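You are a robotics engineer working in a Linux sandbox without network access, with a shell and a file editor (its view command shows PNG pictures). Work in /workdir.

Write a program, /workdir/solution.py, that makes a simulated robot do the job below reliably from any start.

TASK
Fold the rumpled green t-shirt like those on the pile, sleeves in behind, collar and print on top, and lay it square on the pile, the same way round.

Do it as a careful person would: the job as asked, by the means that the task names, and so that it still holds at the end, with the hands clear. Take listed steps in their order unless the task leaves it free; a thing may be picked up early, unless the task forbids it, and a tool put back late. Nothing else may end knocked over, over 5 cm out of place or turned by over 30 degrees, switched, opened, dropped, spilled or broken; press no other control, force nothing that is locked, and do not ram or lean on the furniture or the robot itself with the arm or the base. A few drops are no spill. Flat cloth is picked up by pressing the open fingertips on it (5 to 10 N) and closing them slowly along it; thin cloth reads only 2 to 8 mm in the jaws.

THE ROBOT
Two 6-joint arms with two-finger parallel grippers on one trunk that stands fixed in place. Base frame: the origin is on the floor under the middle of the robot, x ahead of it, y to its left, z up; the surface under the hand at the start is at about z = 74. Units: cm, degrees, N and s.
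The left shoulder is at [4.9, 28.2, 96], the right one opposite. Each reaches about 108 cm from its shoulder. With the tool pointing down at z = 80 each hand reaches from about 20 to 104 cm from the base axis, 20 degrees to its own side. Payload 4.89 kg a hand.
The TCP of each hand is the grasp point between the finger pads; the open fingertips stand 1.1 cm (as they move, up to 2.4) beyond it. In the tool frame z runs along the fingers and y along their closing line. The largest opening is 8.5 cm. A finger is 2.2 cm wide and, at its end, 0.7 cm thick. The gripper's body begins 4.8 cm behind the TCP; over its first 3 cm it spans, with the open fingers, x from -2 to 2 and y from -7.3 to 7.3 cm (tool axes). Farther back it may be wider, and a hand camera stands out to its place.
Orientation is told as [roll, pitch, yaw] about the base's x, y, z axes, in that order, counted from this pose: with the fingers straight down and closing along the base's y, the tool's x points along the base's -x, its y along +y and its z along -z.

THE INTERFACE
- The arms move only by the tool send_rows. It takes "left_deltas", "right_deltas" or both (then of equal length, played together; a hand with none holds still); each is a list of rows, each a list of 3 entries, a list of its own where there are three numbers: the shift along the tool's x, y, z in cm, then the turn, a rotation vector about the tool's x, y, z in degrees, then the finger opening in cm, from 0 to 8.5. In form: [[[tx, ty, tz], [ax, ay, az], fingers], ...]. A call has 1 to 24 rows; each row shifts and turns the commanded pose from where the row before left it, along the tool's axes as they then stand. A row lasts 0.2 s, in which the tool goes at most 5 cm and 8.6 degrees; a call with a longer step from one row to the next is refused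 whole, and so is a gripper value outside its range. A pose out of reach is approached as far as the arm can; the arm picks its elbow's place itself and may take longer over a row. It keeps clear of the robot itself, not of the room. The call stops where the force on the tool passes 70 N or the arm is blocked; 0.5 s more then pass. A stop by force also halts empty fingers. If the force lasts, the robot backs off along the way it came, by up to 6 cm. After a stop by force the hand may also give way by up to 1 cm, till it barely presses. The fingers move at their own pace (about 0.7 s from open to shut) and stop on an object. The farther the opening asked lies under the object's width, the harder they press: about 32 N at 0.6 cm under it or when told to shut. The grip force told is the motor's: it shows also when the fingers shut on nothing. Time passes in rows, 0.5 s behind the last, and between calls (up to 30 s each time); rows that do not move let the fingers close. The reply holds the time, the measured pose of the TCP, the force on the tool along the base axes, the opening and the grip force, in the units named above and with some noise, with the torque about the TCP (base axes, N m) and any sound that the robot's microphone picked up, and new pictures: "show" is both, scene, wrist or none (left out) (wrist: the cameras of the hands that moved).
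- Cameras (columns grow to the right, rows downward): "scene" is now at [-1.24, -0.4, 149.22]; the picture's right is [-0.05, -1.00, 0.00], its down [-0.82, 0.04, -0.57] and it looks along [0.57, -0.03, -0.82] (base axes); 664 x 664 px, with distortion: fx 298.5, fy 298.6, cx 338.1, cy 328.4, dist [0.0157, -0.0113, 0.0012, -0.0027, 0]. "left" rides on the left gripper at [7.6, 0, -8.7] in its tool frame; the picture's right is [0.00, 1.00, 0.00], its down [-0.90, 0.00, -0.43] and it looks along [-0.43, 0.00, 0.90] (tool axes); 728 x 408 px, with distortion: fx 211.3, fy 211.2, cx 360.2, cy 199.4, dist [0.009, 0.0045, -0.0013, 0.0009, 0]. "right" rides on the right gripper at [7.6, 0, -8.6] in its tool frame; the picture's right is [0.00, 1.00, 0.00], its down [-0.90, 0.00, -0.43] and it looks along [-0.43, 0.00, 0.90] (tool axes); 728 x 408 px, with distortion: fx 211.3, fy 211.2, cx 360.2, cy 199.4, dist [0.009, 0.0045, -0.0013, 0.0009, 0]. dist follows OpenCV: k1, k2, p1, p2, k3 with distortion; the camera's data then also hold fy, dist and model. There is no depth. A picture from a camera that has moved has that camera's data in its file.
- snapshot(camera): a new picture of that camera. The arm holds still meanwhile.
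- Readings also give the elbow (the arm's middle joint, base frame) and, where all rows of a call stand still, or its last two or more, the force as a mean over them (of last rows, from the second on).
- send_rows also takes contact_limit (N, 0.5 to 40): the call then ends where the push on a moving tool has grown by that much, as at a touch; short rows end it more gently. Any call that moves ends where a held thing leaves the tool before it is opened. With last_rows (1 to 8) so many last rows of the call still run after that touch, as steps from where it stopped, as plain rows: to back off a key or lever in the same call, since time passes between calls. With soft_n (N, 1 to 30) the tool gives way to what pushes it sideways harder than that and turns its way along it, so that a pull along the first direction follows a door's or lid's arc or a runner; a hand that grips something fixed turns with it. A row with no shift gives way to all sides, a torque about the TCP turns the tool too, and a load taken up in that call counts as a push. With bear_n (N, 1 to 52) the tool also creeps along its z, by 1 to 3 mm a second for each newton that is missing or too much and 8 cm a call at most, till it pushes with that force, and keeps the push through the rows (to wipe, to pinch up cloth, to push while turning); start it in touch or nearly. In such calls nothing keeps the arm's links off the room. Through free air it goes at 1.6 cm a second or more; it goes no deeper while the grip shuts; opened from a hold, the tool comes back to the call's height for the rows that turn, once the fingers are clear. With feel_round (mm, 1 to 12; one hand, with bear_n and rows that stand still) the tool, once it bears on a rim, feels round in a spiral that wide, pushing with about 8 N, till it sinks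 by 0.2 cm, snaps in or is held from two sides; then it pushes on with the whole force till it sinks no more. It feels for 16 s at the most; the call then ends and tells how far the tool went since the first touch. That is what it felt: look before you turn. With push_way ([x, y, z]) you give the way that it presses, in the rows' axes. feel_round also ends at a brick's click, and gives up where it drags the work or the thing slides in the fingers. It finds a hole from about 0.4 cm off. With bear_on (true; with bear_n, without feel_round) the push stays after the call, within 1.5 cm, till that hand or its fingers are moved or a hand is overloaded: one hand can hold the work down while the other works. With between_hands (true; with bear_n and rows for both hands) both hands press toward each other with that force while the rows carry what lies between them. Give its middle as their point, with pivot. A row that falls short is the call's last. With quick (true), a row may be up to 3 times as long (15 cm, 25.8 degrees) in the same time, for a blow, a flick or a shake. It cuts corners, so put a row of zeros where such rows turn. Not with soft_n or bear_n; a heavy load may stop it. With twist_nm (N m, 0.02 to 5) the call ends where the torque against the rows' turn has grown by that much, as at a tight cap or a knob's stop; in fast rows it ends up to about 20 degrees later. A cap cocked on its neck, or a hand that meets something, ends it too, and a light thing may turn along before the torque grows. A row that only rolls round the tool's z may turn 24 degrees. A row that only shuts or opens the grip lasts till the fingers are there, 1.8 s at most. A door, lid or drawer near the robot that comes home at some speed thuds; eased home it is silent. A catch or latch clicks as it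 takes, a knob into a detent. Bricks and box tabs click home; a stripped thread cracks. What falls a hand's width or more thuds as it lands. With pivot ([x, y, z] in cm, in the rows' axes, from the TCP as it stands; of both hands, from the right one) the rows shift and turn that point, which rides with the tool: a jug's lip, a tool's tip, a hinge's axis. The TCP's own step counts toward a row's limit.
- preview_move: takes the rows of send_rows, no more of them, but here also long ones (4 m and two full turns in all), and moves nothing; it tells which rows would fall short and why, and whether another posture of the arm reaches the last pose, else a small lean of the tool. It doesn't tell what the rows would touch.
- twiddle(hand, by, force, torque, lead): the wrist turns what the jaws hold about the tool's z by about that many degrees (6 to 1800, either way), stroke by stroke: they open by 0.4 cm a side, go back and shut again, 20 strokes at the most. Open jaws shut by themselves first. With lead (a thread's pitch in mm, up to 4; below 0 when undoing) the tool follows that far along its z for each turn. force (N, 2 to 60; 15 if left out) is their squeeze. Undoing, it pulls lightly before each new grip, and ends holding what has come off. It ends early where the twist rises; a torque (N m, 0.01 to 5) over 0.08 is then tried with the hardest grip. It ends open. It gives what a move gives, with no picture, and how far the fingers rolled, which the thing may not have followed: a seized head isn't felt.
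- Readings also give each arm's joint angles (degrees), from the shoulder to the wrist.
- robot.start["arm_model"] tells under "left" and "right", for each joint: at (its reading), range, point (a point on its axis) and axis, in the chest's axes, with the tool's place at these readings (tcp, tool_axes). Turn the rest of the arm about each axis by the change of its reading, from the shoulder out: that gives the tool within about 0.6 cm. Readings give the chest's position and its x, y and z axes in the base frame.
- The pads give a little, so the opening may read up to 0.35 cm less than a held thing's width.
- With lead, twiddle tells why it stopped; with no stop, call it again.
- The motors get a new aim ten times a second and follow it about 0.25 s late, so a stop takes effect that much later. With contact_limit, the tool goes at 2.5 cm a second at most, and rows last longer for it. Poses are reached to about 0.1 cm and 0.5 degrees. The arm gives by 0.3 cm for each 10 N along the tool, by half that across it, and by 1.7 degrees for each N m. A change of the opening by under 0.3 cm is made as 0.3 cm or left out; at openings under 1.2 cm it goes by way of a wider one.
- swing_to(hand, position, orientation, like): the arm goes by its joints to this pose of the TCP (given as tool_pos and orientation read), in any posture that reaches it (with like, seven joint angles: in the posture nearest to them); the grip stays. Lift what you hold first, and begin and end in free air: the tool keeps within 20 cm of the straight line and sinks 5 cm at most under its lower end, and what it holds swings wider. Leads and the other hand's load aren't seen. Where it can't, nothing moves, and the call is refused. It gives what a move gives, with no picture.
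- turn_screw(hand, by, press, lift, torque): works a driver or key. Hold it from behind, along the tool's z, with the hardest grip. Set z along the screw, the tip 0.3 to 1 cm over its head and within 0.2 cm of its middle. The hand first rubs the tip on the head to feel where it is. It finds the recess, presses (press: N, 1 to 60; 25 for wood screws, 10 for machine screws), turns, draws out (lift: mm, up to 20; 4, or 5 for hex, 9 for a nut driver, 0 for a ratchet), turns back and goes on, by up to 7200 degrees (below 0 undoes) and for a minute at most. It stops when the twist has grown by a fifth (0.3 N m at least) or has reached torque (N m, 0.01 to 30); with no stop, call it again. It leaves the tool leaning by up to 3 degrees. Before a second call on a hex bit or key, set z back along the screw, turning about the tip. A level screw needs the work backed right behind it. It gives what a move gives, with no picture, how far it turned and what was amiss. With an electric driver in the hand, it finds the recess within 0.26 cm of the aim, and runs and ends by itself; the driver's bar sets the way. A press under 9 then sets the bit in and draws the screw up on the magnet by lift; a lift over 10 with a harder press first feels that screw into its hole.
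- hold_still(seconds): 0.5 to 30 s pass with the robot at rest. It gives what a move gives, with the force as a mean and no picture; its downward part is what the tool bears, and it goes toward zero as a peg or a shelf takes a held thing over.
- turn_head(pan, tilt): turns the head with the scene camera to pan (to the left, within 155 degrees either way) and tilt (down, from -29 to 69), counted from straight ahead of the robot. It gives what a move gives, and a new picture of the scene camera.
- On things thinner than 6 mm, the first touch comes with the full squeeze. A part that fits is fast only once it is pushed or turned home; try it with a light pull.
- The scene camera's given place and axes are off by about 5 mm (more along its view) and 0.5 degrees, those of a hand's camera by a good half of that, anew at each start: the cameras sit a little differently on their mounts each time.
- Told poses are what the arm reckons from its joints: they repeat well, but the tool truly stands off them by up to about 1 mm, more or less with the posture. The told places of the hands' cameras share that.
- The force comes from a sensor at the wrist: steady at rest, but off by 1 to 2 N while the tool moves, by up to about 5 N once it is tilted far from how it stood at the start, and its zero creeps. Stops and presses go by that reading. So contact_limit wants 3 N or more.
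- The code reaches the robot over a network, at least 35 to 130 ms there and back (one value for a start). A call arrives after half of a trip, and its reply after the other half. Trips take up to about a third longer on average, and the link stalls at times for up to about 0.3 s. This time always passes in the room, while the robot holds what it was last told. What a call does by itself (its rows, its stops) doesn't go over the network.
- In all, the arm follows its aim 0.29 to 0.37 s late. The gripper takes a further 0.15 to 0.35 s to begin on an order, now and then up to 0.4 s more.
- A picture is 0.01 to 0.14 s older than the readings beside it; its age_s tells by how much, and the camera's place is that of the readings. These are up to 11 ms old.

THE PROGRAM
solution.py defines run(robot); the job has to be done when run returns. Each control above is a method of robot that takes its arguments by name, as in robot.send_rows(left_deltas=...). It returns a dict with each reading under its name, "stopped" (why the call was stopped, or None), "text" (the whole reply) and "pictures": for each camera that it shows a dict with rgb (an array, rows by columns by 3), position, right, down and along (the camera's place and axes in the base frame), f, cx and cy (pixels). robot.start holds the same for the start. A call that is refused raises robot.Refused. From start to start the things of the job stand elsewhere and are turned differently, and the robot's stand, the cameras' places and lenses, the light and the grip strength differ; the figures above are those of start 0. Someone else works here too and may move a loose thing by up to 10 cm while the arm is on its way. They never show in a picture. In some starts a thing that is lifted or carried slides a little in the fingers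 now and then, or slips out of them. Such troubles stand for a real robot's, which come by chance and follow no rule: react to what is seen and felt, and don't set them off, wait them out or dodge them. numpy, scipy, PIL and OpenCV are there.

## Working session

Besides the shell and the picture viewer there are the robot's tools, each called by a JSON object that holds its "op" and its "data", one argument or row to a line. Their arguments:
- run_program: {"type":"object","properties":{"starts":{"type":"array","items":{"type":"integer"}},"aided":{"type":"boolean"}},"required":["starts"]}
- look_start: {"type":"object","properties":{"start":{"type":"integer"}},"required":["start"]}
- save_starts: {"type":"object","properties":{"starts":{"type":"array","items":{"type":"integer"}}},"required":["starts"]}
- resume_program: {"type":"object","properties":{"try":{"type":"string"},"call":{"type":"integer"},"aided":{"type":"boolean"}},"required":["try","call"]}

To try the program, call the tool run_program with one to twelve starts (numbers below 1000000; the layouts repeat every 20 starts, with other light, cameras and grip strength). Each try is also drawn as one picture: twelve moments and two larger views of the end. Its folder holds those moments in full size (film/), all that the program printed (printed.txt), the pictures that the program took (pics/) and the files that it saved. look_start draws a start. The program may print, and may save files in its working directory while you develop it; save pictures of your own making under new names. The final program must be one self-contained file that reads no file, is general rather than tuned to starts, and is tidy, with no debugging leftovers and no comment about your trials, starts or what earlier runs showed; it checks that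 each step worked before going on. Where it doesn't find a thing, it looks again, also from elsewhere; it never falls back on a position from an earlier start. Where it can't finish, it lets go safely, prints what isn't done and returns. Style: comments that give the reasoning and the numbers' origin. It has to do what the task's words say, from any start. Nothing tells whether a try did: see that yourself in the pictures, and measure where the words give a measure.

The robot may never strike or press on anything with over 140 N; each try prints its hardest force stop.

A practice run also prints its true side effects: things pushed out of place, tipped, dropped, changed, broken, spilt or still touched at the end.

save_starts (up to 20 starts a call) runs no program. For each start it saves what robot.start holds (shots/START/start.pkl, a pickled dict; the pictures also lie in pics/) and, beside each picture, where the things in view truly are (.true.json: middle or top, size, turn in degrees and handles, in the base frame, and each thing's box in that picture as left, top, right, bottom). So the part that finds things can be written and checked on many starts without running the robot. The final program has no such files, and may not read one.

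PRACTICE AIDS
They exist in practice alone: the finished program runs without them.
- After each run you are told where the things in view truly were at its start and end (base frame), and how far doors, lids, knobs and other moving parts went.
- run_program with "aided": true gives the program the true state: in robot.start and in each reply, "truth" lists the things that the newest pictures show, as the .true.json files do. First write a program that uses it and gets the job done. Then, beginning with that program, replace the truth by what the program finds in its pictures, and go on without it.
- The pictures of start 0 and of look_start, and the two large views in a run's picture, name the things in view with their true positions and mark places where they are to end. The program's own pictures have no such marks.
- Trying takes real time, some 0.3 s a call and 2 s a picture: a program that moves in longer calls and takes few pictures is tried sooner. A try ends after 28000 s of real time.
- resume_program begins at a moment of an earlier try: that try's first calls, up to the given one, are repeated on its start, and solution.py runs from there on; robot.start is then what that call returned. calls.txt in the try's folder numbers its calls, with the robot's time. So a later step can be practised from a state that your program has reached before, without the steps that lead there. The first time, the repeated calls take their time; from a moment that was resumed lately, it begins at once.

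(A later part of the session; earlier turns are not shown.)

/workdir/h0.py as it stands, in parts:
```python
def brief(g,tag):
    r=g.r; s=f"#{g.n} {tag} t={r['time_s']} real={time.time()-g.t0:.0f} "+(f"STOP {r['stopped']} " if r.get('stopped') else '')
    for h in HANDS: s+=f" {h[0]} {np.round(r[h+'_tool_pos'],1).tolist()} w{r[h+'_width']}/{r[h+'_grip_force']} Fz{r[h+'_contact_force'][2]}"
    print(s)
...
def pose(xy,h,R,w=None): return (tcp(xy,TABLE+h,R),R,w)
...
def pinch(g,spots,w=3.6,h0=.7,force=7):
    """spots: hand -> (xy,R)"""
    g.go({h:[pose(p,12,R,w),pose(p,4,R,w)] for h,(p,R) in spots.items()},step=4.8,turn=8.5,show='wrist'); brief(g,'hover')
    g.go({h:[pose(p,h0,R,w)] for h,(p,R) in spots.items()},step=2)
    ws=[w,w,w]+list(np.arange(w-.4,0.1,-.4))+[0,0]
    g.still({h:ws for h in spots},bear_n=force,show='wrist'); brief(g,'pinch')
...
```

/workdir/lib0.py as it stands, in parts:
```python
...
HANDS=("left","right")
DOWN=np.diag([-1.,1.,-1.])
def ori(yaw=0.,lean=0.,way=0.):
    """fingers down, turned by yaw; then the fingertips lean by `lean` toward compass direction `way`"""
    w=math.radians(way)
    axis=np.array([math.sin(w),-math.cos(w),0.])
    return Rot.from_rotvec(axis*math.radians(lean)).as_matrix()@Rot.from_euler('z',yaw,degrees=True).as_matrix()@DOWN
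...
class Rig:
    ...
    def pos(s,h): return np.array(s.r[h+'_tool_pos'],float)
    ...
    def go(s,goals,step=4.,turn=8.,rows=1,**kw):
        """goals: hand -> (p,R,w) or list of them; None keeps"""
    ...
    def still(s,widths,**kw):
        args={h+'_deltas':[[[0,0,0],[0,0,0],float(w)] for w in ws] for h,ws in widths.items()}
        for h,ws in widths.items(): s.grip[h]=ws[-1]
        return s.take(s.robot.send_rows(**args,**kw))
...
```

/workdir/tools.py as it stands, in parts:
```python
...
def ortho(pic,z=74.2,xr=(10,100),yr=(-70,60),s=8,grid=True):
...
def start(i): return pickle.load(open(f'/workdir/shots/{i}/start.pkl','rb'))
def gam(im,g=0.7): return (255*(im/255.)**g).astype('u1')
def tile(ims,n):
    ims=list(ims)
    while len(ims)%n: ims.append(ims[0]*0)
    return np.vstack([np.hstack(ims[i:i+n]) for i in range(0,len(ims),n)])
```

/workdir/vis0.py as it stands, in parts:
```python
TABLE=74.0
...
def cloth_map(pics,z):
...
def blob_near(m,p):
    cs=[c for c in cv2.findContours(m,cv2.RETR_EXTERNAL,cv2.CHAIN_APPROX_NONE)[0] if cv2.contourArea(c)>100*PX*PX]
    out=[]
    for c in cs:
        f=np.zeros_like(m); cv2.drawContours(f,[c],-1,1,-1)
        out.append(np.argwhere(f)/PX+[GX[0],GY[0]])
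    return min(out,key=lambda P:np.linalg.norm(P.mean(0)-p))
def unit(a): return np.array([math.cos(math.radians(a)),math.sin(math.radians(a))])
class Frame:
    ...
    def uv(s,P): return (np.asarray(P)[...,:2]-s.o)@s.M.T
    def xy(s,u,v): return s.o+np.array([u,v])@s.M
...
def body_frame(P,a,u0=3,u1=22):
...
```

```bash
cd /workdir && cat sheet.py mont.py tools.py kin.py; cat runs/004_start3/solution.py | sed -n '/^def run/,$p'; nproc; free -g
```

```text
import sys,glob,cv2,numpy as np
from tools import *
# usage: sheet.py run cols scale names...
run,cols,sc=sys.argv[1],int(sys.argv[2]),float(sys.argv[3])
d=glob.glob(f'/workdir/runs/{run}*')[0]
ims=[]
for n in sys.argv[4:]:
    for f in sorted(glob.glob(f'{d}/pics/{n}.png') or glob.glob(f'{d}/{n}.png')):
        im=gam(cv2.imread(f),.65)
        if im.shape[:2]==(664,664): im=cv2.resize(im[100:436,32:632],(728,408),interpolation=cv2.INTER_CUBIC)
        else: im=cv2.resize(im,(728,408))
        im=cv2.resize(im,None,fx=sc,fy=sc,interpolation=cv2.INTER_AREA if sc<1 else cv2.INTER_CUBIC)
        cv2.putText(im,f.split('/')[-1][:-4],(4,16),0,.55,(0,0,255),2); ims.append(im)
cv2.imwrite('/workdir/v/s.png',tile(ims,cols))
import sys,glob,re,cv2,numpy as np
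from tools import *
# usage: mont.py run scale idx,idx,... (indices into the scene pictures) -> top views, one row for each start
run,s=sys.argv[1],float(sys.argv[2]); idx=[int(x) for x in sys.argv[3].split(',')]
yr=(-30,45) if len(sys.argv)<5 else eval(sys.argv[4])
rows=[]
for d in sorted(glob.glob(f'/workdir/runs/{run}*'),key=lambda x:int(re.findall(r'start(\d+)',x)[0])):
    fs=sorted(glob.glob(d+'/pics/*scene.png')); row=[]
    for i in idx:
        if i<len(fs):
            im=gam(ortho(loadpic(fs[i]),xr=(24,88),yr=yr,s=s),.6); cv2.putText(im,d.split('_')[-1][5:]+':'+fs[i].split('/')[-1][:3],(25,30),0,.6,(0,0,255),2)
        else: im=np.zeros((int(64*s),int((yr[1]-yr[0])*s),3),'u1')
        row.append(im)
    rows.append(row)
if len(idx)<len(rows): rows=list(zip(*rows))
cv2.imwrite('/workdir/v/a.png',np.vstack([np.hstack(r) for r in rows]))
import pickle, cv2, numpy as np, json
def project(pic,P):
    d=np.asarray(P,float)-np.asarray(pic['position'])
    z=d@np.asarray(pic['along']); z=np.where(z>1e-3,z,np.nan)
    x=d@np.asarray(pic['right'])/z; y=d@np.asarray(pic['down'])/z
    k1,k2,p1,p2,k3=pic.get('dist',[0]*5)
    r2=x*x+y*y; s=1+k1*r2+k2*r2*r2+k3*r2**3
    xd=x*s+2*p1*x*y+p2*(r2+2*x*x); yd=y*s+p1*(r2+2*y*y)+2*p2*x*y
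    bad=~(r2<5)
    u=pic['f']*xd+pic['cx']; v=pic.get('fy',pic['f'])*yd+pic['cy']
    return np.where(bad,-1e4,u),np.where(bad,-1e4,v)
def ortho(pic,z=74.2,xr=(10,100),yr=(-70,60),s=8,grid=True):
    xs=xr[1]-np.arange(int((xr[1]-xr[0])*s))/s; ys=yr[1]-np.arange(int((yr[1]-yr[0])*s))/s
    X,Y=np.meshgrid(xs,ys,indexing='ij')
    u,v=project(pic,np.stack([X,Y,np.full_like(X,z)],-1))
    im=cv2.remap(np.ascontiguousarray(pic['rgb'][:,:,::-1]),u.astype('f4'),v.astype('f4'),cv2.INTER_CUBIC)
    if grid:
        ov=im.copy()
        for x in range(int(np.ceil(xr[0]/10))*10,int(xr[1])+1,10):
            r=int((xr[1]-x)*s); cv2.line(ov,(0,r),(im.shape[1],r),(255,255,255),1); cv2.putText(im,str(x),(2,r-2),0,.4,(255,0,0),1); cv2.putText(ov,str(x),(2,r-2),0,.4,(255,0,0),1)
        for y in range(int(np.ceil(yr[0]/10))*10,int(yr[1])+1,10):
            c=int((yr[1]-y)*s); cv2.line(ov,(c,0),(c,im.shape[0]),(255,255,255),1); cv2.putText(im,str(y),(c+2,12),0,.4,(255,0,0),1); cv2.putText(ov,str(y),(c+2,12),0,.4,(255,0,0),1)
        im=cv2.addWeighted(im,.75,ov,.25,0)
    return im
def loadpic(path):
    p=json.load(open(path.replace('.png','.json')))
    p={k:(np.array(v) if isinstance(v,list) else v) for k,v in p.items()}
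    p['rgb']=cv2.imread(path)[:,:,::-1].copy(); return p
def start(i): return pickle.load(open(f'/workdir/shots/{i}/start.pkl','rb'))
def gam(im,g=0.7): return (255*(im/255.)**g).astype('u1')
def tile(ims,n):
    ims=list(ims)
    while len(ims)%n: ims.append(ims[0]*0)
    return np.vstack([np.hstack(ims[i:i+n]) for i in range(0,len(ims),n)])
import numpy as np, math, pickle
from scipy.spatial.transform import Rotation as Rot
from lib0 import ori, DOWN
AM=pickle.load(open('/workdir/shots/0/start.pkl','rb'))['arm_model']
J=[0,1,3,4,5,6]
def rod(a,t):
    K=np.array([[0,-a[2],a[1]],[a[2],0,-a[0]],[-a[1],a[0],0]]); return np.eye(3)+math.sin(t)*K+(1-math.cos(t))*K@K
class Arm:
    def __init__(s,h):
        m=AM[h]; s.h=h; s.q0=np.radians(np.array(m['at'])[J]); s.P=np.array(m['point'])[J]+[0,0,96]; s.A=np.array(m['axis'])[J]; s.A/=np.linalg.norm(s.A,axis=1)[:,None]
        s.tcp=np.array(m['tcp'])+[0,0,96]; s.R0=np.array(m['tool_axes']).T; s.lim=np.radians(np.array(m['range'])[J])
    def fk(s,q):
        R=np.eye(3); t=np.zeros(3); P=[];A=[]
        for i in range(6):
            P.append(R@s.P[i]+t); A.append(R@s.A[i])
            Ri=rod(s.A[i],q[i]-s.q0[i]); t=t+R@(s.P[i]-Ri@s.P[i]); R=R@Ri
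        return R@s.tcp+t,R@s.R0,np.array(P),np.array(A)
    def ik(s,p,R,q=None):
        q=s.q0.copy() if q is None else q.copy()
        for it in range(80):
            x,Q,P,A=s.fk(q)
            e=np.r_[p-x,20*Rot.from_matrix(R@Q.T).as_rotvec()]
            if np.linalg.norm(e)<.02: break
            Jm=np.vstack([np.cross(A,x-P).T,20*A.T])
            dq=Jm.T@np.linalg.solve(Jm@Jm.T+1.*np.eye(6),e); dq*=min(1,.3/np.abs(dq).max())
            q=np.clip(q+dq,s.lim[:,0],s.lim[:,1])
        return q,np.linalg.norm(e)
    def caps(s,q):
        x,R,P,A=s.fk(q)
        inw=P[1]-P[0]; inw/=np.linalg.norm(inw)
        sh=P[1]; el=P[2]; elu=el+inw*13.1; w1=P[3]; w2=P[4]; z=R[:,2]; w3=x-24.2*z; a5=(w3-w2)/np.linalg.norm(w3-w2)
        return dict(sh=(P[0]-inw*2,sh+inw*2,6),up=(sh,elu,5.5),elb=(el,elu+inw*1.5,6),fore=(el,w1,4.3),w1=(w1-inw*1.5,w1+inw*7,4.1),w2=(w2-a5*2,w2+a5*5,4.1),w3=(w3-z*2,x-12*z,4.1),
                    grip=(x-8*z-R[:,1]*3,x-8*z+R[:,1]*3,3),fing=(x-6*z,x+1*z,1.5),cam=(x-10*z+R[:,0]*8.2,x-12*z+R[:,0]*3,2),box=(x-12*z+R[:,1]*5,x-15*z+R[:,1]*5,2))
def segd(a,b,c,d):
    t=np.linspace(0,1,14)[:,None]; X=a+(b-a)*t; Y=c+(d-c)*t
    return np.linalg.norm(X[:,None]-Y[None],axis=2).min()
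L,Rr=Arm('left'),Arm('right')
def check(pl,Rl,pr,Rr_,tag='',ql=None,qr=None):
    ql,el=L.ik(np.array(pl,float),Rl,ql); qr,er=Rr.ik(np.array(pr,float),Rr_,qr)
    cl,cr=L.caps(ql),Rr.caps(qr)
    d=min((segd(a[0],a[1],b[0],b[1])-a[2]-b[2],i,j) for i,a in cl.items() for j,b in cr.items())
    wall=min((min(c[0][1],c[1][1])-c[2],k) for k,c in cr.items())
    low=min((min(c[0][2],c[1][2])-c[2],k) for cs in (cl,cr) for k,c in cs.items() if k not in('fing','grip'))
    print(f"{tag:22s} err {el:.1f} {er:.1f} elb {np.degrees(ql[2]):.0f} {np.degrees(qr[2]):.0f} q5 {np.degrees(ql[4]):.0f} {np.degrees(qr[4]):.0f} q6 {np.degrees(ql[5]):.0f} {np.degrees(qr[5]):.0f} gap {d[0]:.1f} {d[1]}/{d[2]} ymin {wall[0]:.1f} {wall[1]} low {low[0]:.0f} {low[1]}")
    return ql,qr
def run(robot):
    g=Rig(robot)
    var={58.87:0,67.77:1,65.46:2,57.47:3,66.57:4,54.16:5}[robot.start['left_tool_pos'][0]]
    th=robot.start['truth']
    t=[x for x in th if x['name']=='green t-shirt'][0]
    pile=max([x for x in th if x['name'].startswith('folded')],key=lambda x:x['centre'][2])['centre']
    a5=np.array([22.8,8.8]); b5=np.array([60.1,17.7])
    a=np.array(t['own_corners'][1][:2]); b=np.array(t['own_corners'][2][:2])
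    ang=math.atan2(*(b-a)[::-1])-math.atan2(*(b5-a5)[::-1])
    M=np.array([[math.cos(ang),-math.sin(ang)],[math.sin(ang),math.cos(ang)]])
    f=lambda p: a+M@(np.array(p)-a5-np.array([1.6,0]))
    k=[.55,1,.55,.8,1,.3][var]
    L=f(np.array([63.4,4])*(1-k)+k*np.array([62.4,9.5])); R=f(np.array([51.5,-19.2])*(1-k)+k*np.array([46.5,-20.7])); A=math.degrees(ang)
    half=14.8+5*k
    g.take(robot.turn_head(pan=0,tilt=55))
    pinch(g,{'left':(L,ori(A+14-90)),'right':(R,ori(A-77+90))})
    roll=var in(0,2,3)
    y0=8 if roll else 5; X=76
    def both(x,h,lean=0,yaw=0,hf=half): return {'left':pose((x,y0+hf),h,ori(-90+yaw,lean,180)),'right':pose((x,y0-hf),h,ori(90-yaw,lean,180))}
    def seq(*ps): return {h:[p[h] for p in ps] for h in HANDS}
    g.go(seq({'left':pose(L,8,g.rot('left')),'right':pose(R,8,g.rot('right'))},both(50,30),both(34,47)),step=4.5,show='scene'); brief(g,'lift')
    g.go(seq(both(36,41),both(X-10,10,20,10),both(X-1,7,25,18),both(X-2.5,3.5,25,20),both(X-3,1,25,20),both(X+1,1,25,20)),step=4,show='both'); brief(g,'laid')
    pre=release(g,HANDS)
    P=blob_near(survey(g,(57,y0),pre=pre),(57,y0))
    F,W=body_frame(P,0); q=F.uv(P); Ln=q[:,0].max()
    tipL=q[q[:,1].argmax()]; tipR=q[q[:,1].argmin()]
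    print('frame',F.o,F.a,'W',W,'L',Ln,tipL,tipR)
    line=[10.,10.,9.5,10,9.5,10][var]
    pinch(g,{'left':(F.xy(tipL[0]-.6,tipL[1]-1.5),ori(F.a)),'right':(F.xy(2.5,W/2-1.),ori(F.a))})
    fold(g,F,{'left':(tipL[0]-.6,tipL[1]-1.5,tipL[1]-3.3),'right':(2.5,W/2-1.,W/2-2.8)},line,n=6)
    pre=release(g,HANDS)
    P=blob_near(survey(g,(57,y0),pre=pre,z=.5),(57,y0))
    us,lo,hi=sides(P,F,2,42); print(np.round(lo[::4],1),np.round(hi[::4],1))
    edge=np.polyfit(us,hi,1)
    if roll:
        ua,ub=4,38
        pinch(g,{'left':(F.xy(ub,np.polyval(edge,ub)-1.3),ori(F.a)),'right':(F.xy(ua,np.polyval(edge,ua)-1.3),ori(F.a))},h0=1.)
        fold(g,F,{h:(u,np.polyval(edge,u)-1.3,np.polyval(edge,u)-3.1) for h,u in (('left',ub),('right',ua))},-line,n=7,end_h=2,bulge=[.1,0,0,.25][var],lean=[20,0,35,0][var])
        pre=release(g,HANDS)
        c=F.xy(23,-20)
        P=blob_near(survey(g,(c[0],c[1]+5),pre=pre,z=.6),c)
    else:
        pinch(g,{'right':(F.xy(tipR[0]-.6,tipR[1]+1.5),ori(F.a)),'left':(F.xy(2.5,-W/2+1.),ori(F.a))})
        fold(g,F,{'right':(tipR[0]-.6,tipR[1]+1.5,tipR[1]+3.3),'left':(2.5,-W/2+1.,-W/2+2.8)},-line,n=6)
        pre=release(g,HANDS)
        P=blob_near(survey(g,(57,y0),pre=pre,z=.5),(57,y0))
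    us,lo,hi=sides(P,F,2,42); print(np.round(lo[::4],1),np.round(hi[::4],1))
2
               total        used        free      shared  buff/cache   available
Mem:               3           0           3           0           0           3
Swap:              0           0           0
```

```bash
cd /workdir && python3 sheet.py 005 3 0.8 '032_*' '036_*' '038_*' '039_*' && cp v/s.png v/s1.png && python3 sheet.py 005 3 0.8 '040_*' '041_*' '042_*' '044_*' '045_*'
```

```text
(no output)
```

View /workdir/v/s1.png

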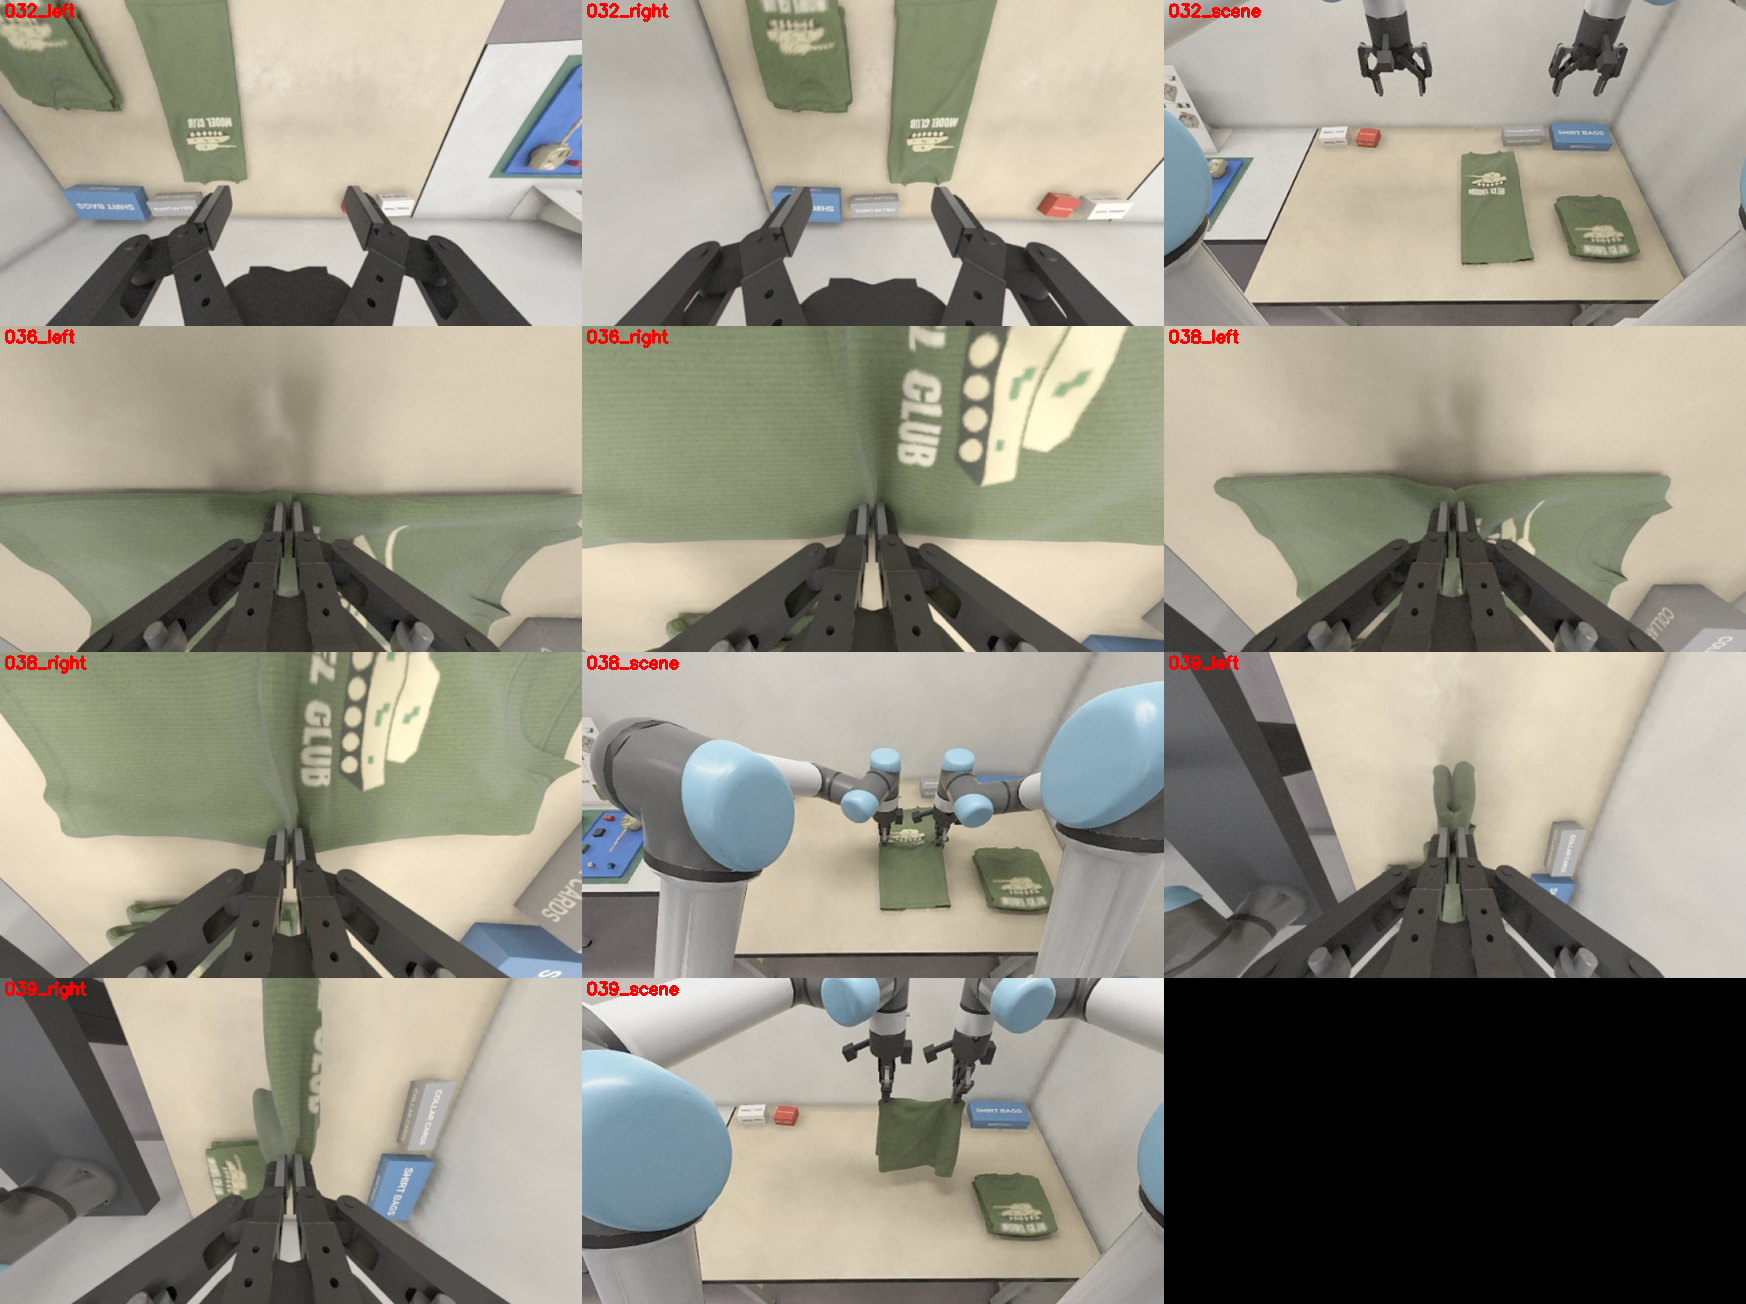

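View /workdir/v/s.png

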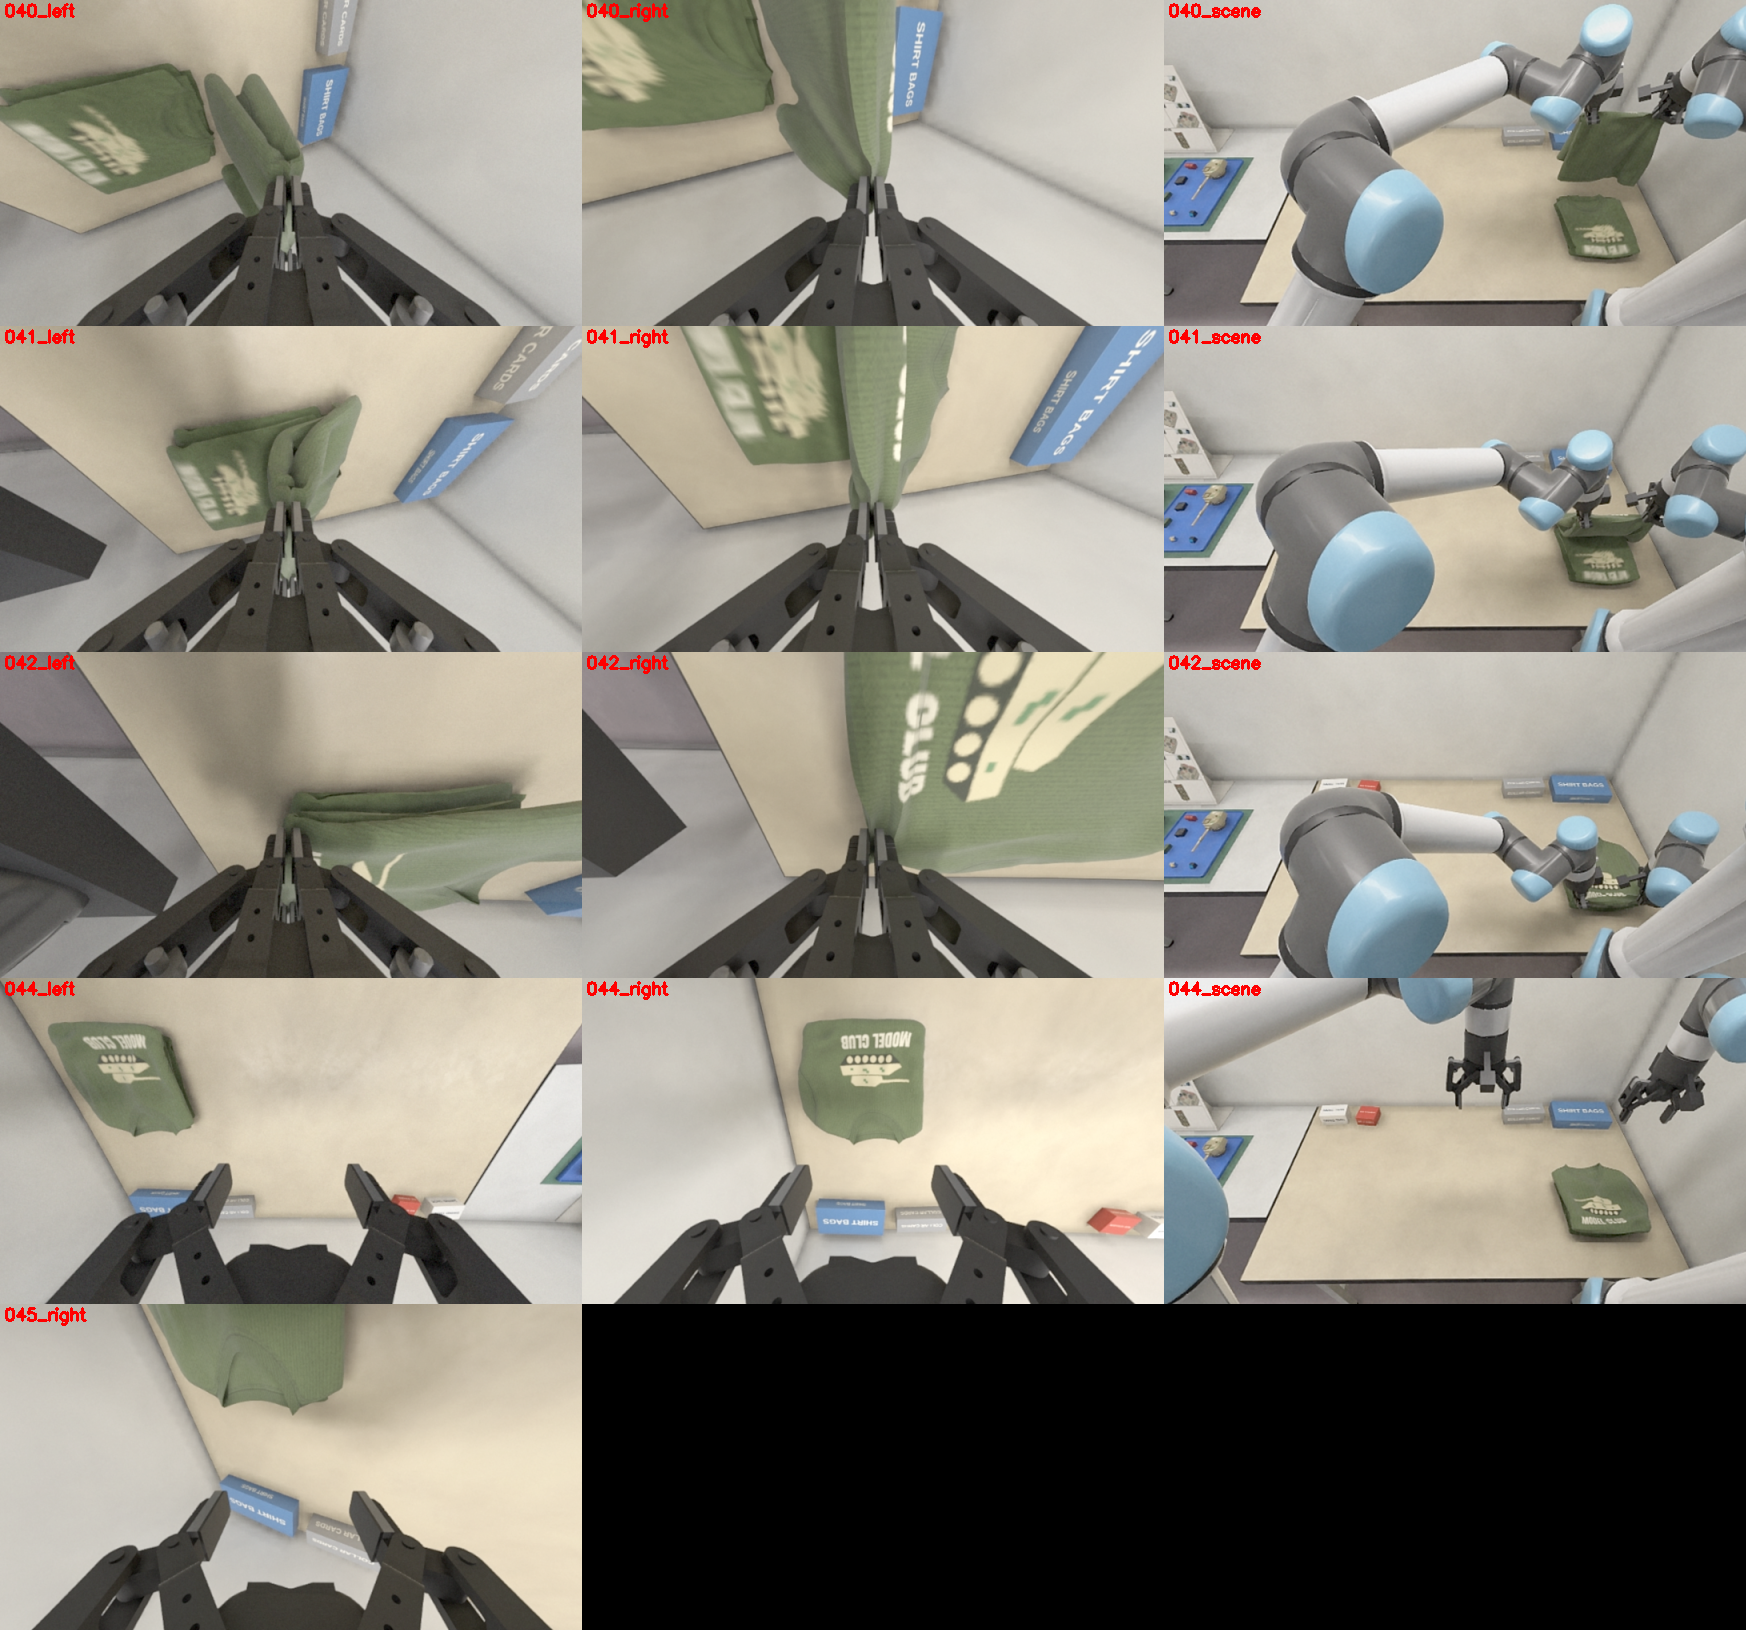

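View /workdir/runs/005_start3/film.png

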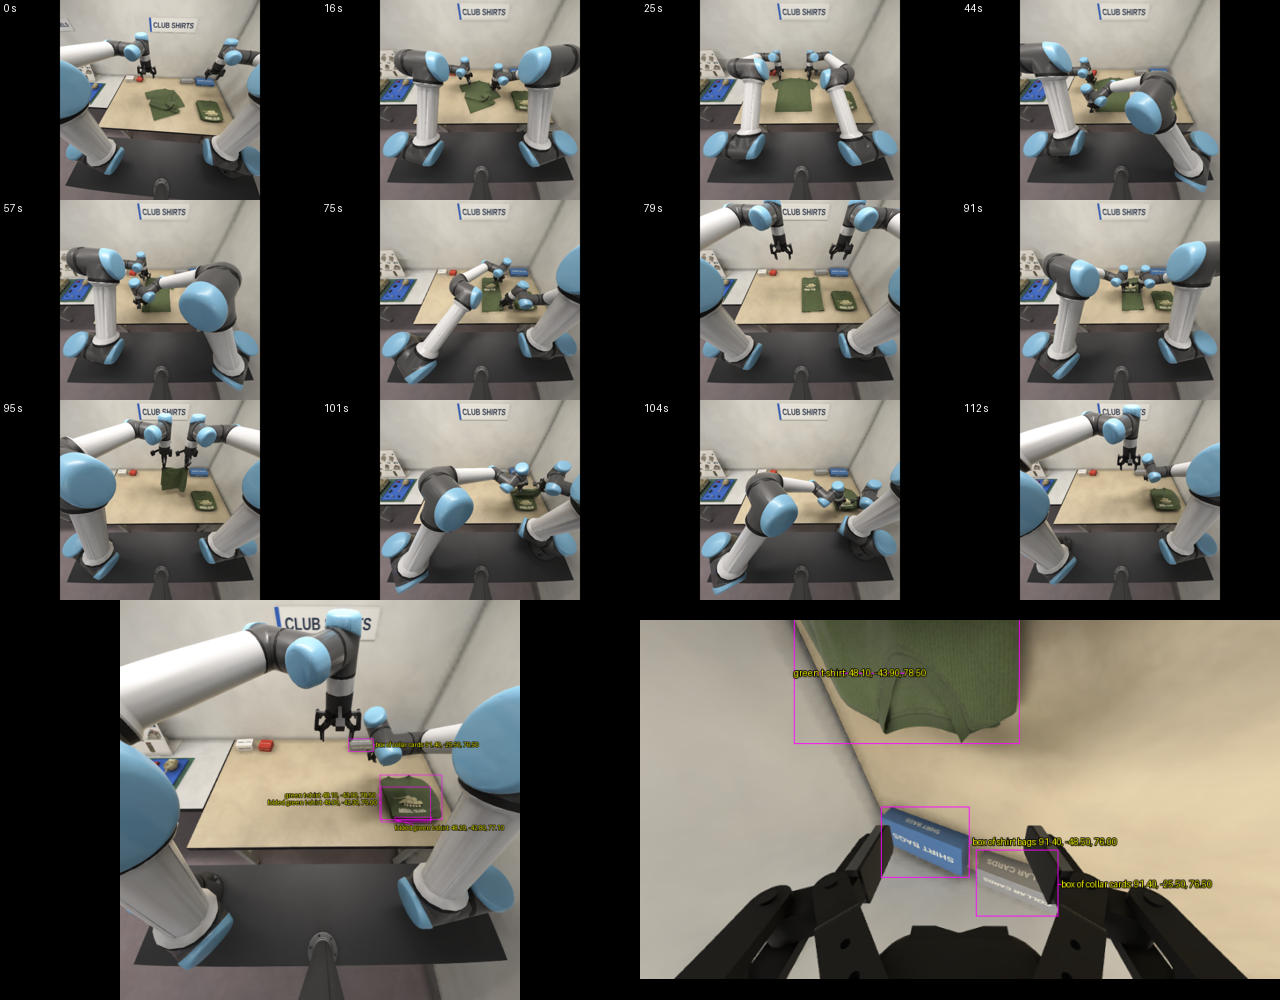

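```bash
cd /workdir && cat > t.py <<'E'
from tools import *
ims=[]
for i in (5,2,13,16):
    s=start(i); p=s['pictures']['scene']
    ims.append(gam(ortho(p,xr=(20,95),yr=(-65,40),s=8),.6))
cv2.imwrite('v/a2.png',tile(ims,2))
E
python3 t.py; ls runs/004_start3/pics | grep scene; python3 mont.py 004 4 3,4,7,10 '(-40,45)'
```

```text
000_scene.json
000_scene.png
001_scene.json
001_scene.png
006_scene.json
006_scene.png
007_scene.json
007_scene.png
009_scene.json
009_scene.png
014_scene.json
014_scene.png
015_scene.json
015_scene.png
017_scene.json
017_scene.png
022_scene.json
022_scene.png
023_scene.json
023_scene.png
025_scene.json
025_scene.png
```

View /workdir/v/a2.png

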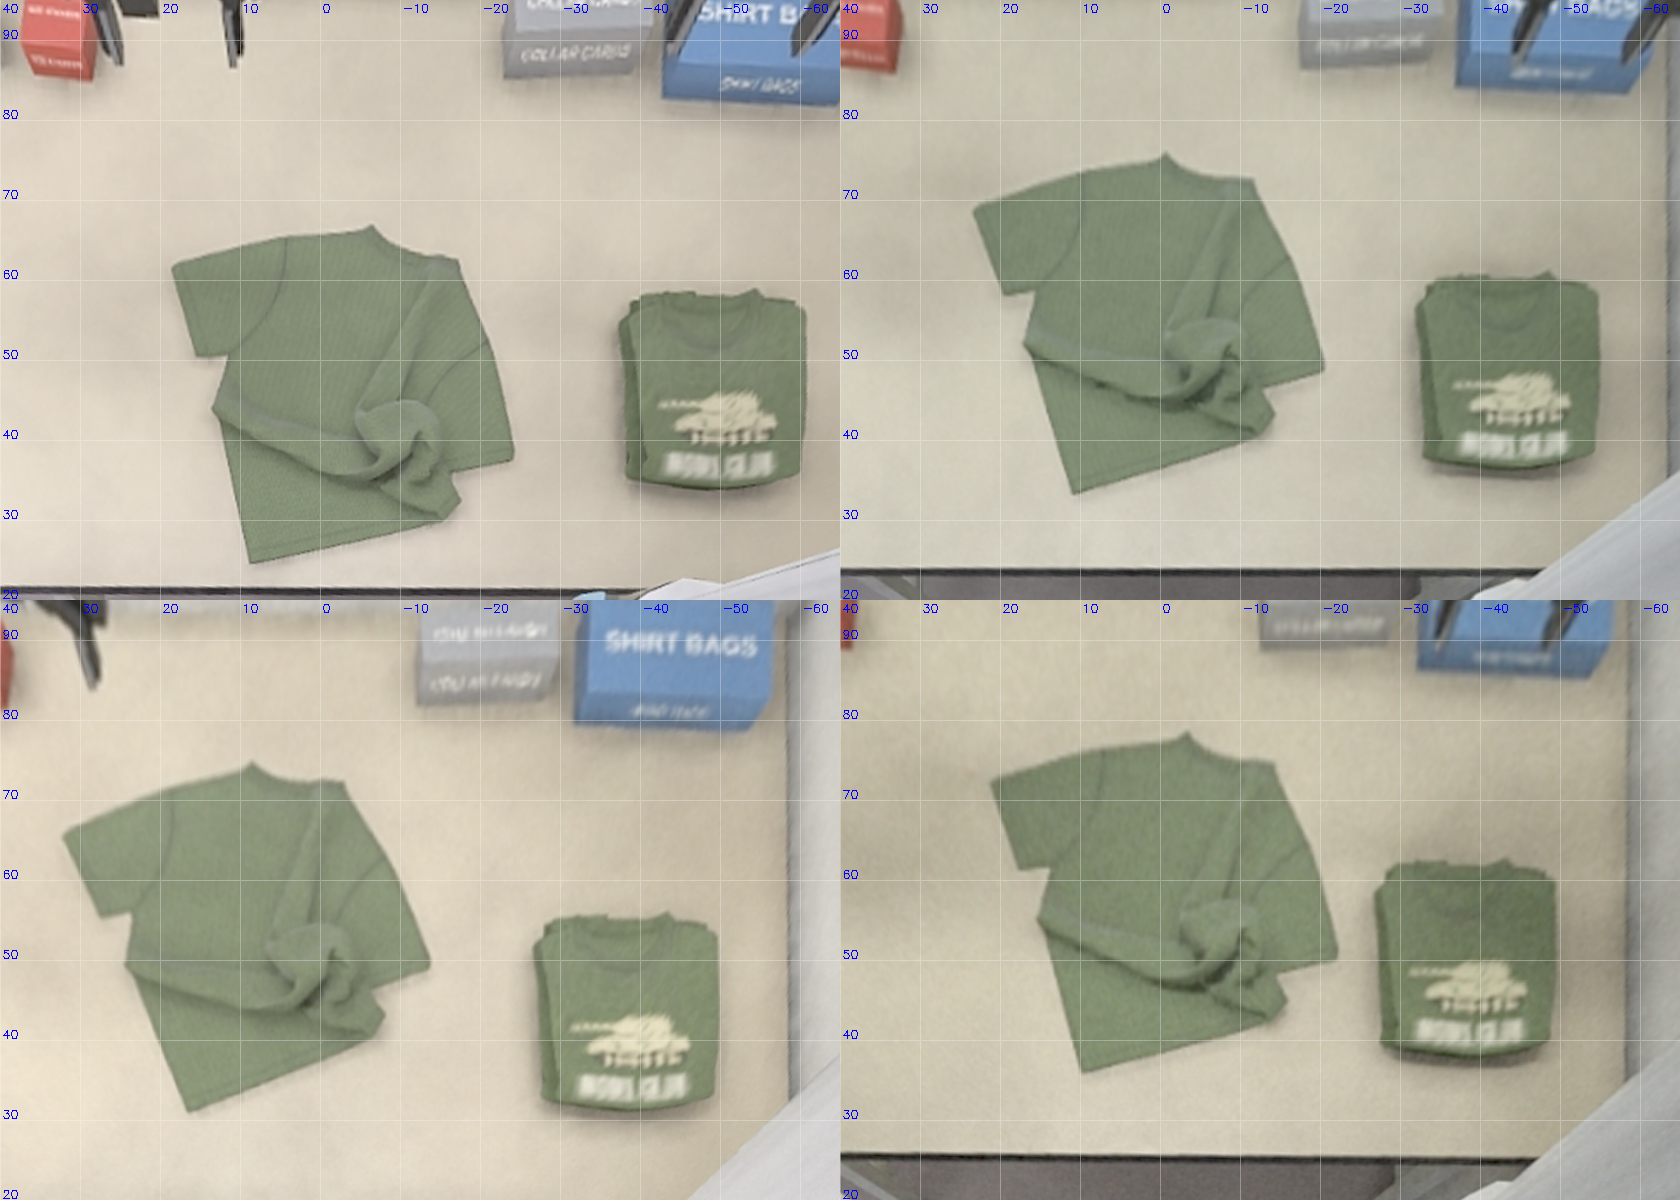

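View /workdir/v/a.png

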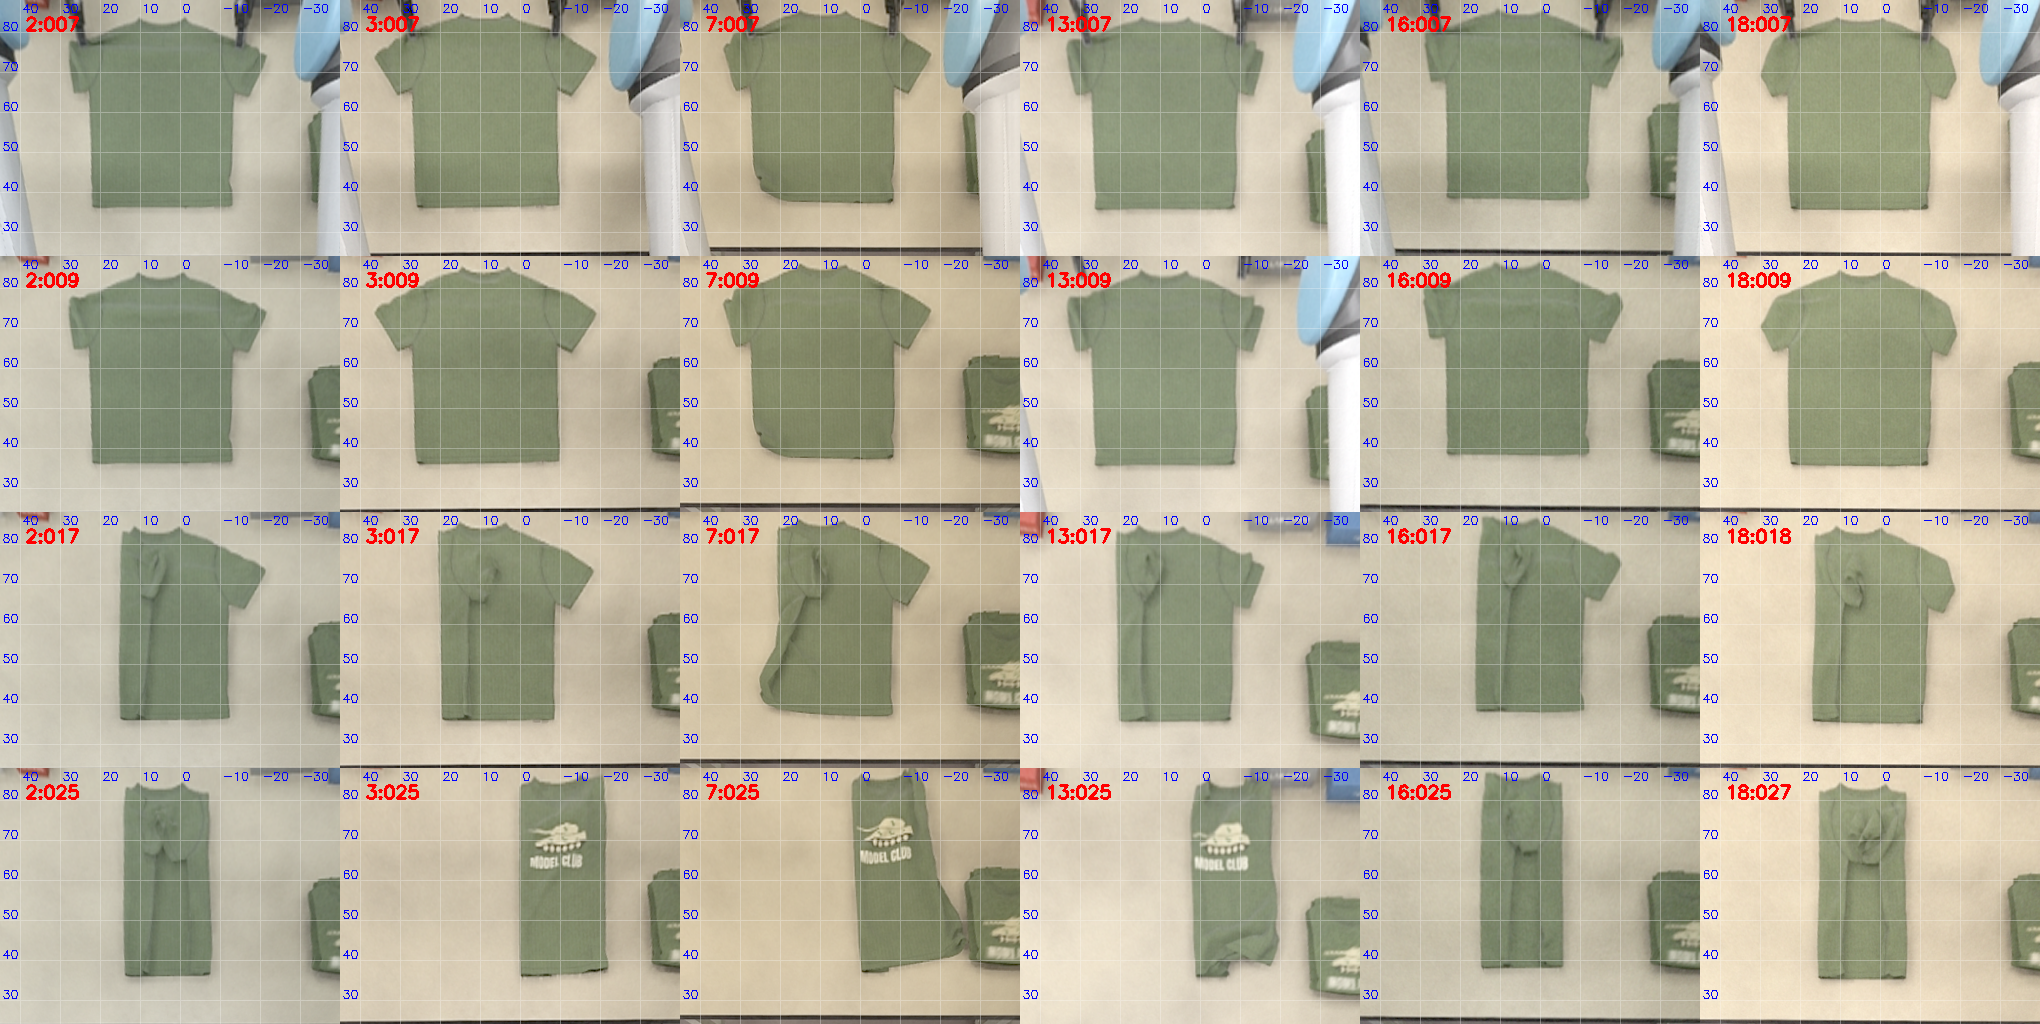

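```bash
cd /workdir && cat > e.py <<'E'
def run(robot):
    g=Rig(robot)
    pile=np.array([48.4,-42.8]); top=4.1
    P=blob_near(cloth_map(robot.start['pictures'],TABLE+.6),(60,-10))
    F,W=body_frame(P,0,3,40); q=F.uv(P); Ln=q[:,0].max()
    print(F.o,F.a,W,Ln)
    u0=Ln-24.5; hf=W/2-2.3
    pinch(g,{'left':(F.xy(u0,hf),ori(F.a-90)),'right':(F.xy(u0,-hf),ori(F.a-90))},w=6.,h0=1.,force=8)
    def both(c,h,fw=0,side=0,a=0,w=None):
        c=np.array(c); R=lambda s: ori(0,fw,a)@DOWN@ori(a-90,s,a-90)
        return {'left':pose(c+hf*unit(a+90),h,R(side)),'right':pose(c-hf*unit(a+90),h,R(side/2))}
    def seq(*ps): return {h:[p[h] for p in ps] for h in HANDS}
    c=F.xy(u0,0)
    g.go(seq(both(c,8,a=F.a)),step=2,show='both'); brief(g,'up')
    g.go(seq(both(c,29,a=F.a)),step=3,show='both'); brief(g,'lift')
    g.go(seq(both(pile+[14,0],29,30,20)),step=3,show='both'); brief(g,'over')
    g.go(seq(both(pile+[14,0],top+20,30,20),both(pile+[10,0],top+19,30,20),both(pile+[1,0],top+11,15,20)),step=2.5,show='both'); brief(g,'half')
    g.go(seq(both(pile+[-6,0],top+4,5,20),both(pile+[-9.5,0],top+1.3,0,20)),step=2,show='both'); brief(g,'down')
    g.still({h:[3] for h in HANDS},show='wrist'); brief(g,'open')
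    g.go({h:[(g.pos(h)+[-3,0,1],None,None),(g.pos(h)+[-5,0,3],None,None),(g.pos(h)+[-5,0,10],None,None)] for h in HANDS},step=2,show='both'); brief(g,'wiped')
    r=g.go({'left':[([50,-5,112],ori(0),8.5)],'right':[([50,-42,108],ori(0),8.5)]},show='both'); brief(g,'end')
    g.go({'right':([45,-22,90],ori(-90,45,-90),8.5),'left':([50,20,112],ori(0),8.5)},show='wrist')
E
cat lib0.py vis0.py h0.py e.py > solution.py
```

```text
(no output)
```

{"op": "resume_program", "data": {
  "try": "004_start3",
  "call": 22,
  "aided": true
}}

```text
start 3: the program ran to its end; ended at 119 s after 12 calls; force stops 0; side effects: none; picture: runs/006_start3/film.png
truly, at the start (base frame, cm): green t-shirt middle [56.3, 0.7, 74.9], its own corners (two of the hem, then the upper outer ends) [[47.2, -7.4, 74.2], [34.2, 10.4, 74.3], [69.6, 25.0, 74.2], [53.5, -20.1, 74.1]], the middle of its top edge [75.8, -3.4, 74.2], 68% lying open; folded green t-shirt middle [48.4, -42.8, 77.1], turned -89.0 degrees; folded green t-shirt middle [49.2, -42.3, 75.0], turned -91.0 degrees; box of shirt bags middle [91.4, -48.5, 76.0], turned -92.0 degrees; box of collar cards middle [91.4, -25.5, 76.5], turned -87.0 degrees
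truly, at the end (base frame, cm): green t-shirt middle [47.9, -43.4, 79.1], its own corners (two of the hem, then the upper outer ends) [[59.8, -40.3, 78.7], [58.9, -53.0, 78.6], [54.7, -46.9, 79.2], [53.5, -44.0, 78.7]], the middle of its top edge [60.2, -41.2, 78.8], 31% lying open; folded green t-shirt middle [47.8, -42.7, 77.1], turned -91.0 degrees; folded green t-shirt middle [49.0, -42.4, 75.0], turned -92.0 degrees
[ 36.36131717 -10.77855153] -0.5243261698293311 20.60462808884617 47.972809999010266
#1 hover t=82.6 real=7  l [59.9, -3.0, 80.4] w6.05/0.1 Fz0.3 r [59.9, -18.9, 80.4] w6.0/0.0 Fz1.1
#3 pinch t=95.5 real=235  l [59.9, -3.0, 76.8] w0.79/12.6 Fz8.2 r [59.8, -19.0, 76.9] w0.84/10.7 Fz7.9
#4 up t=97.1 real=259  l [59.8, -3.0, 84.0] w0.77/11.6 Fz-0.3 r [59.7, -19.1, 84.0] w0.79/9.7 Fz0.4
#5 lift t=99.6 real=286  l [59.9, -3.0, 105.4] w0.77/12.4 Fz-0.9 r [59.8, -19.0, 105.4] w0.79/8.9 Fz-0.2
#6 over t=102.7 real=316  l [61.3, -34.0, 105.0] w0.77/10.9 Fz-0.9 r [61.3, -50.4, 105.0] w0.77/8.6 Fz0.3
#7 half t=105.6 real=345  l [48.9, -34.0, 91.1] w0.77/11.6 Fz-0.1 r [48.8, -50.4, 91.4] w0.77/8.4 Fz0.4
#8 down t=108.3 real=379  l [38.9, -33.9, 81.9] w0.77/11.8 Fz1.9 r [38.9, -50.3, 81.8] w0.79/10.3 Fz4.5
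#9 open t=109.8 real=399  l [38.9, -33.9, 81.8] w2.95/0.0 Fz-0.4 r [38.9, -50.3, 81.7] w3.0/0.1 Fz1.3
#10 wiped t=112.3 real=425  l [33.8, -33.9, 91.8] w2.95/0.2 Fz-0.7 r [33.9, -50.3, 91.7] w3.0/0.1 Fz0.3
#11 end t=115.6 real=432  l [50.1, -5.0, 112.0] w8.52/0.0 Fz-0.3 r [50.0, -42.0, 107.9] w8.52/0.1 Fz0.3
```

```bash
cd /workdir && ls runs/006_start3/pics | grep png | tr '\n' ' '; python3 sheet.py 006 3 0.8 '038_*' '039_*' '041_*' '044_*' '045_*' '046_*' '043_*'
```

```text
033_left.png 033_right.png 033_scene.png 034_left.png 034_right.png 037_left.png 037_right.png 039_left.png 039_right.png 039_scene.png 040_left.png 040_right.png 040_scene.png 041_left.png 041_right.png 041_scene.png 042_left.png 042_right.png 042_scene.png 043_left.png 043_right.png 043_scene.png 044_left.png 044_right.png 045_left.png 045_right.png 045_scene.png 046_left.png 046_right.png 046_scene.png 047_left.png 047_right.png 
```

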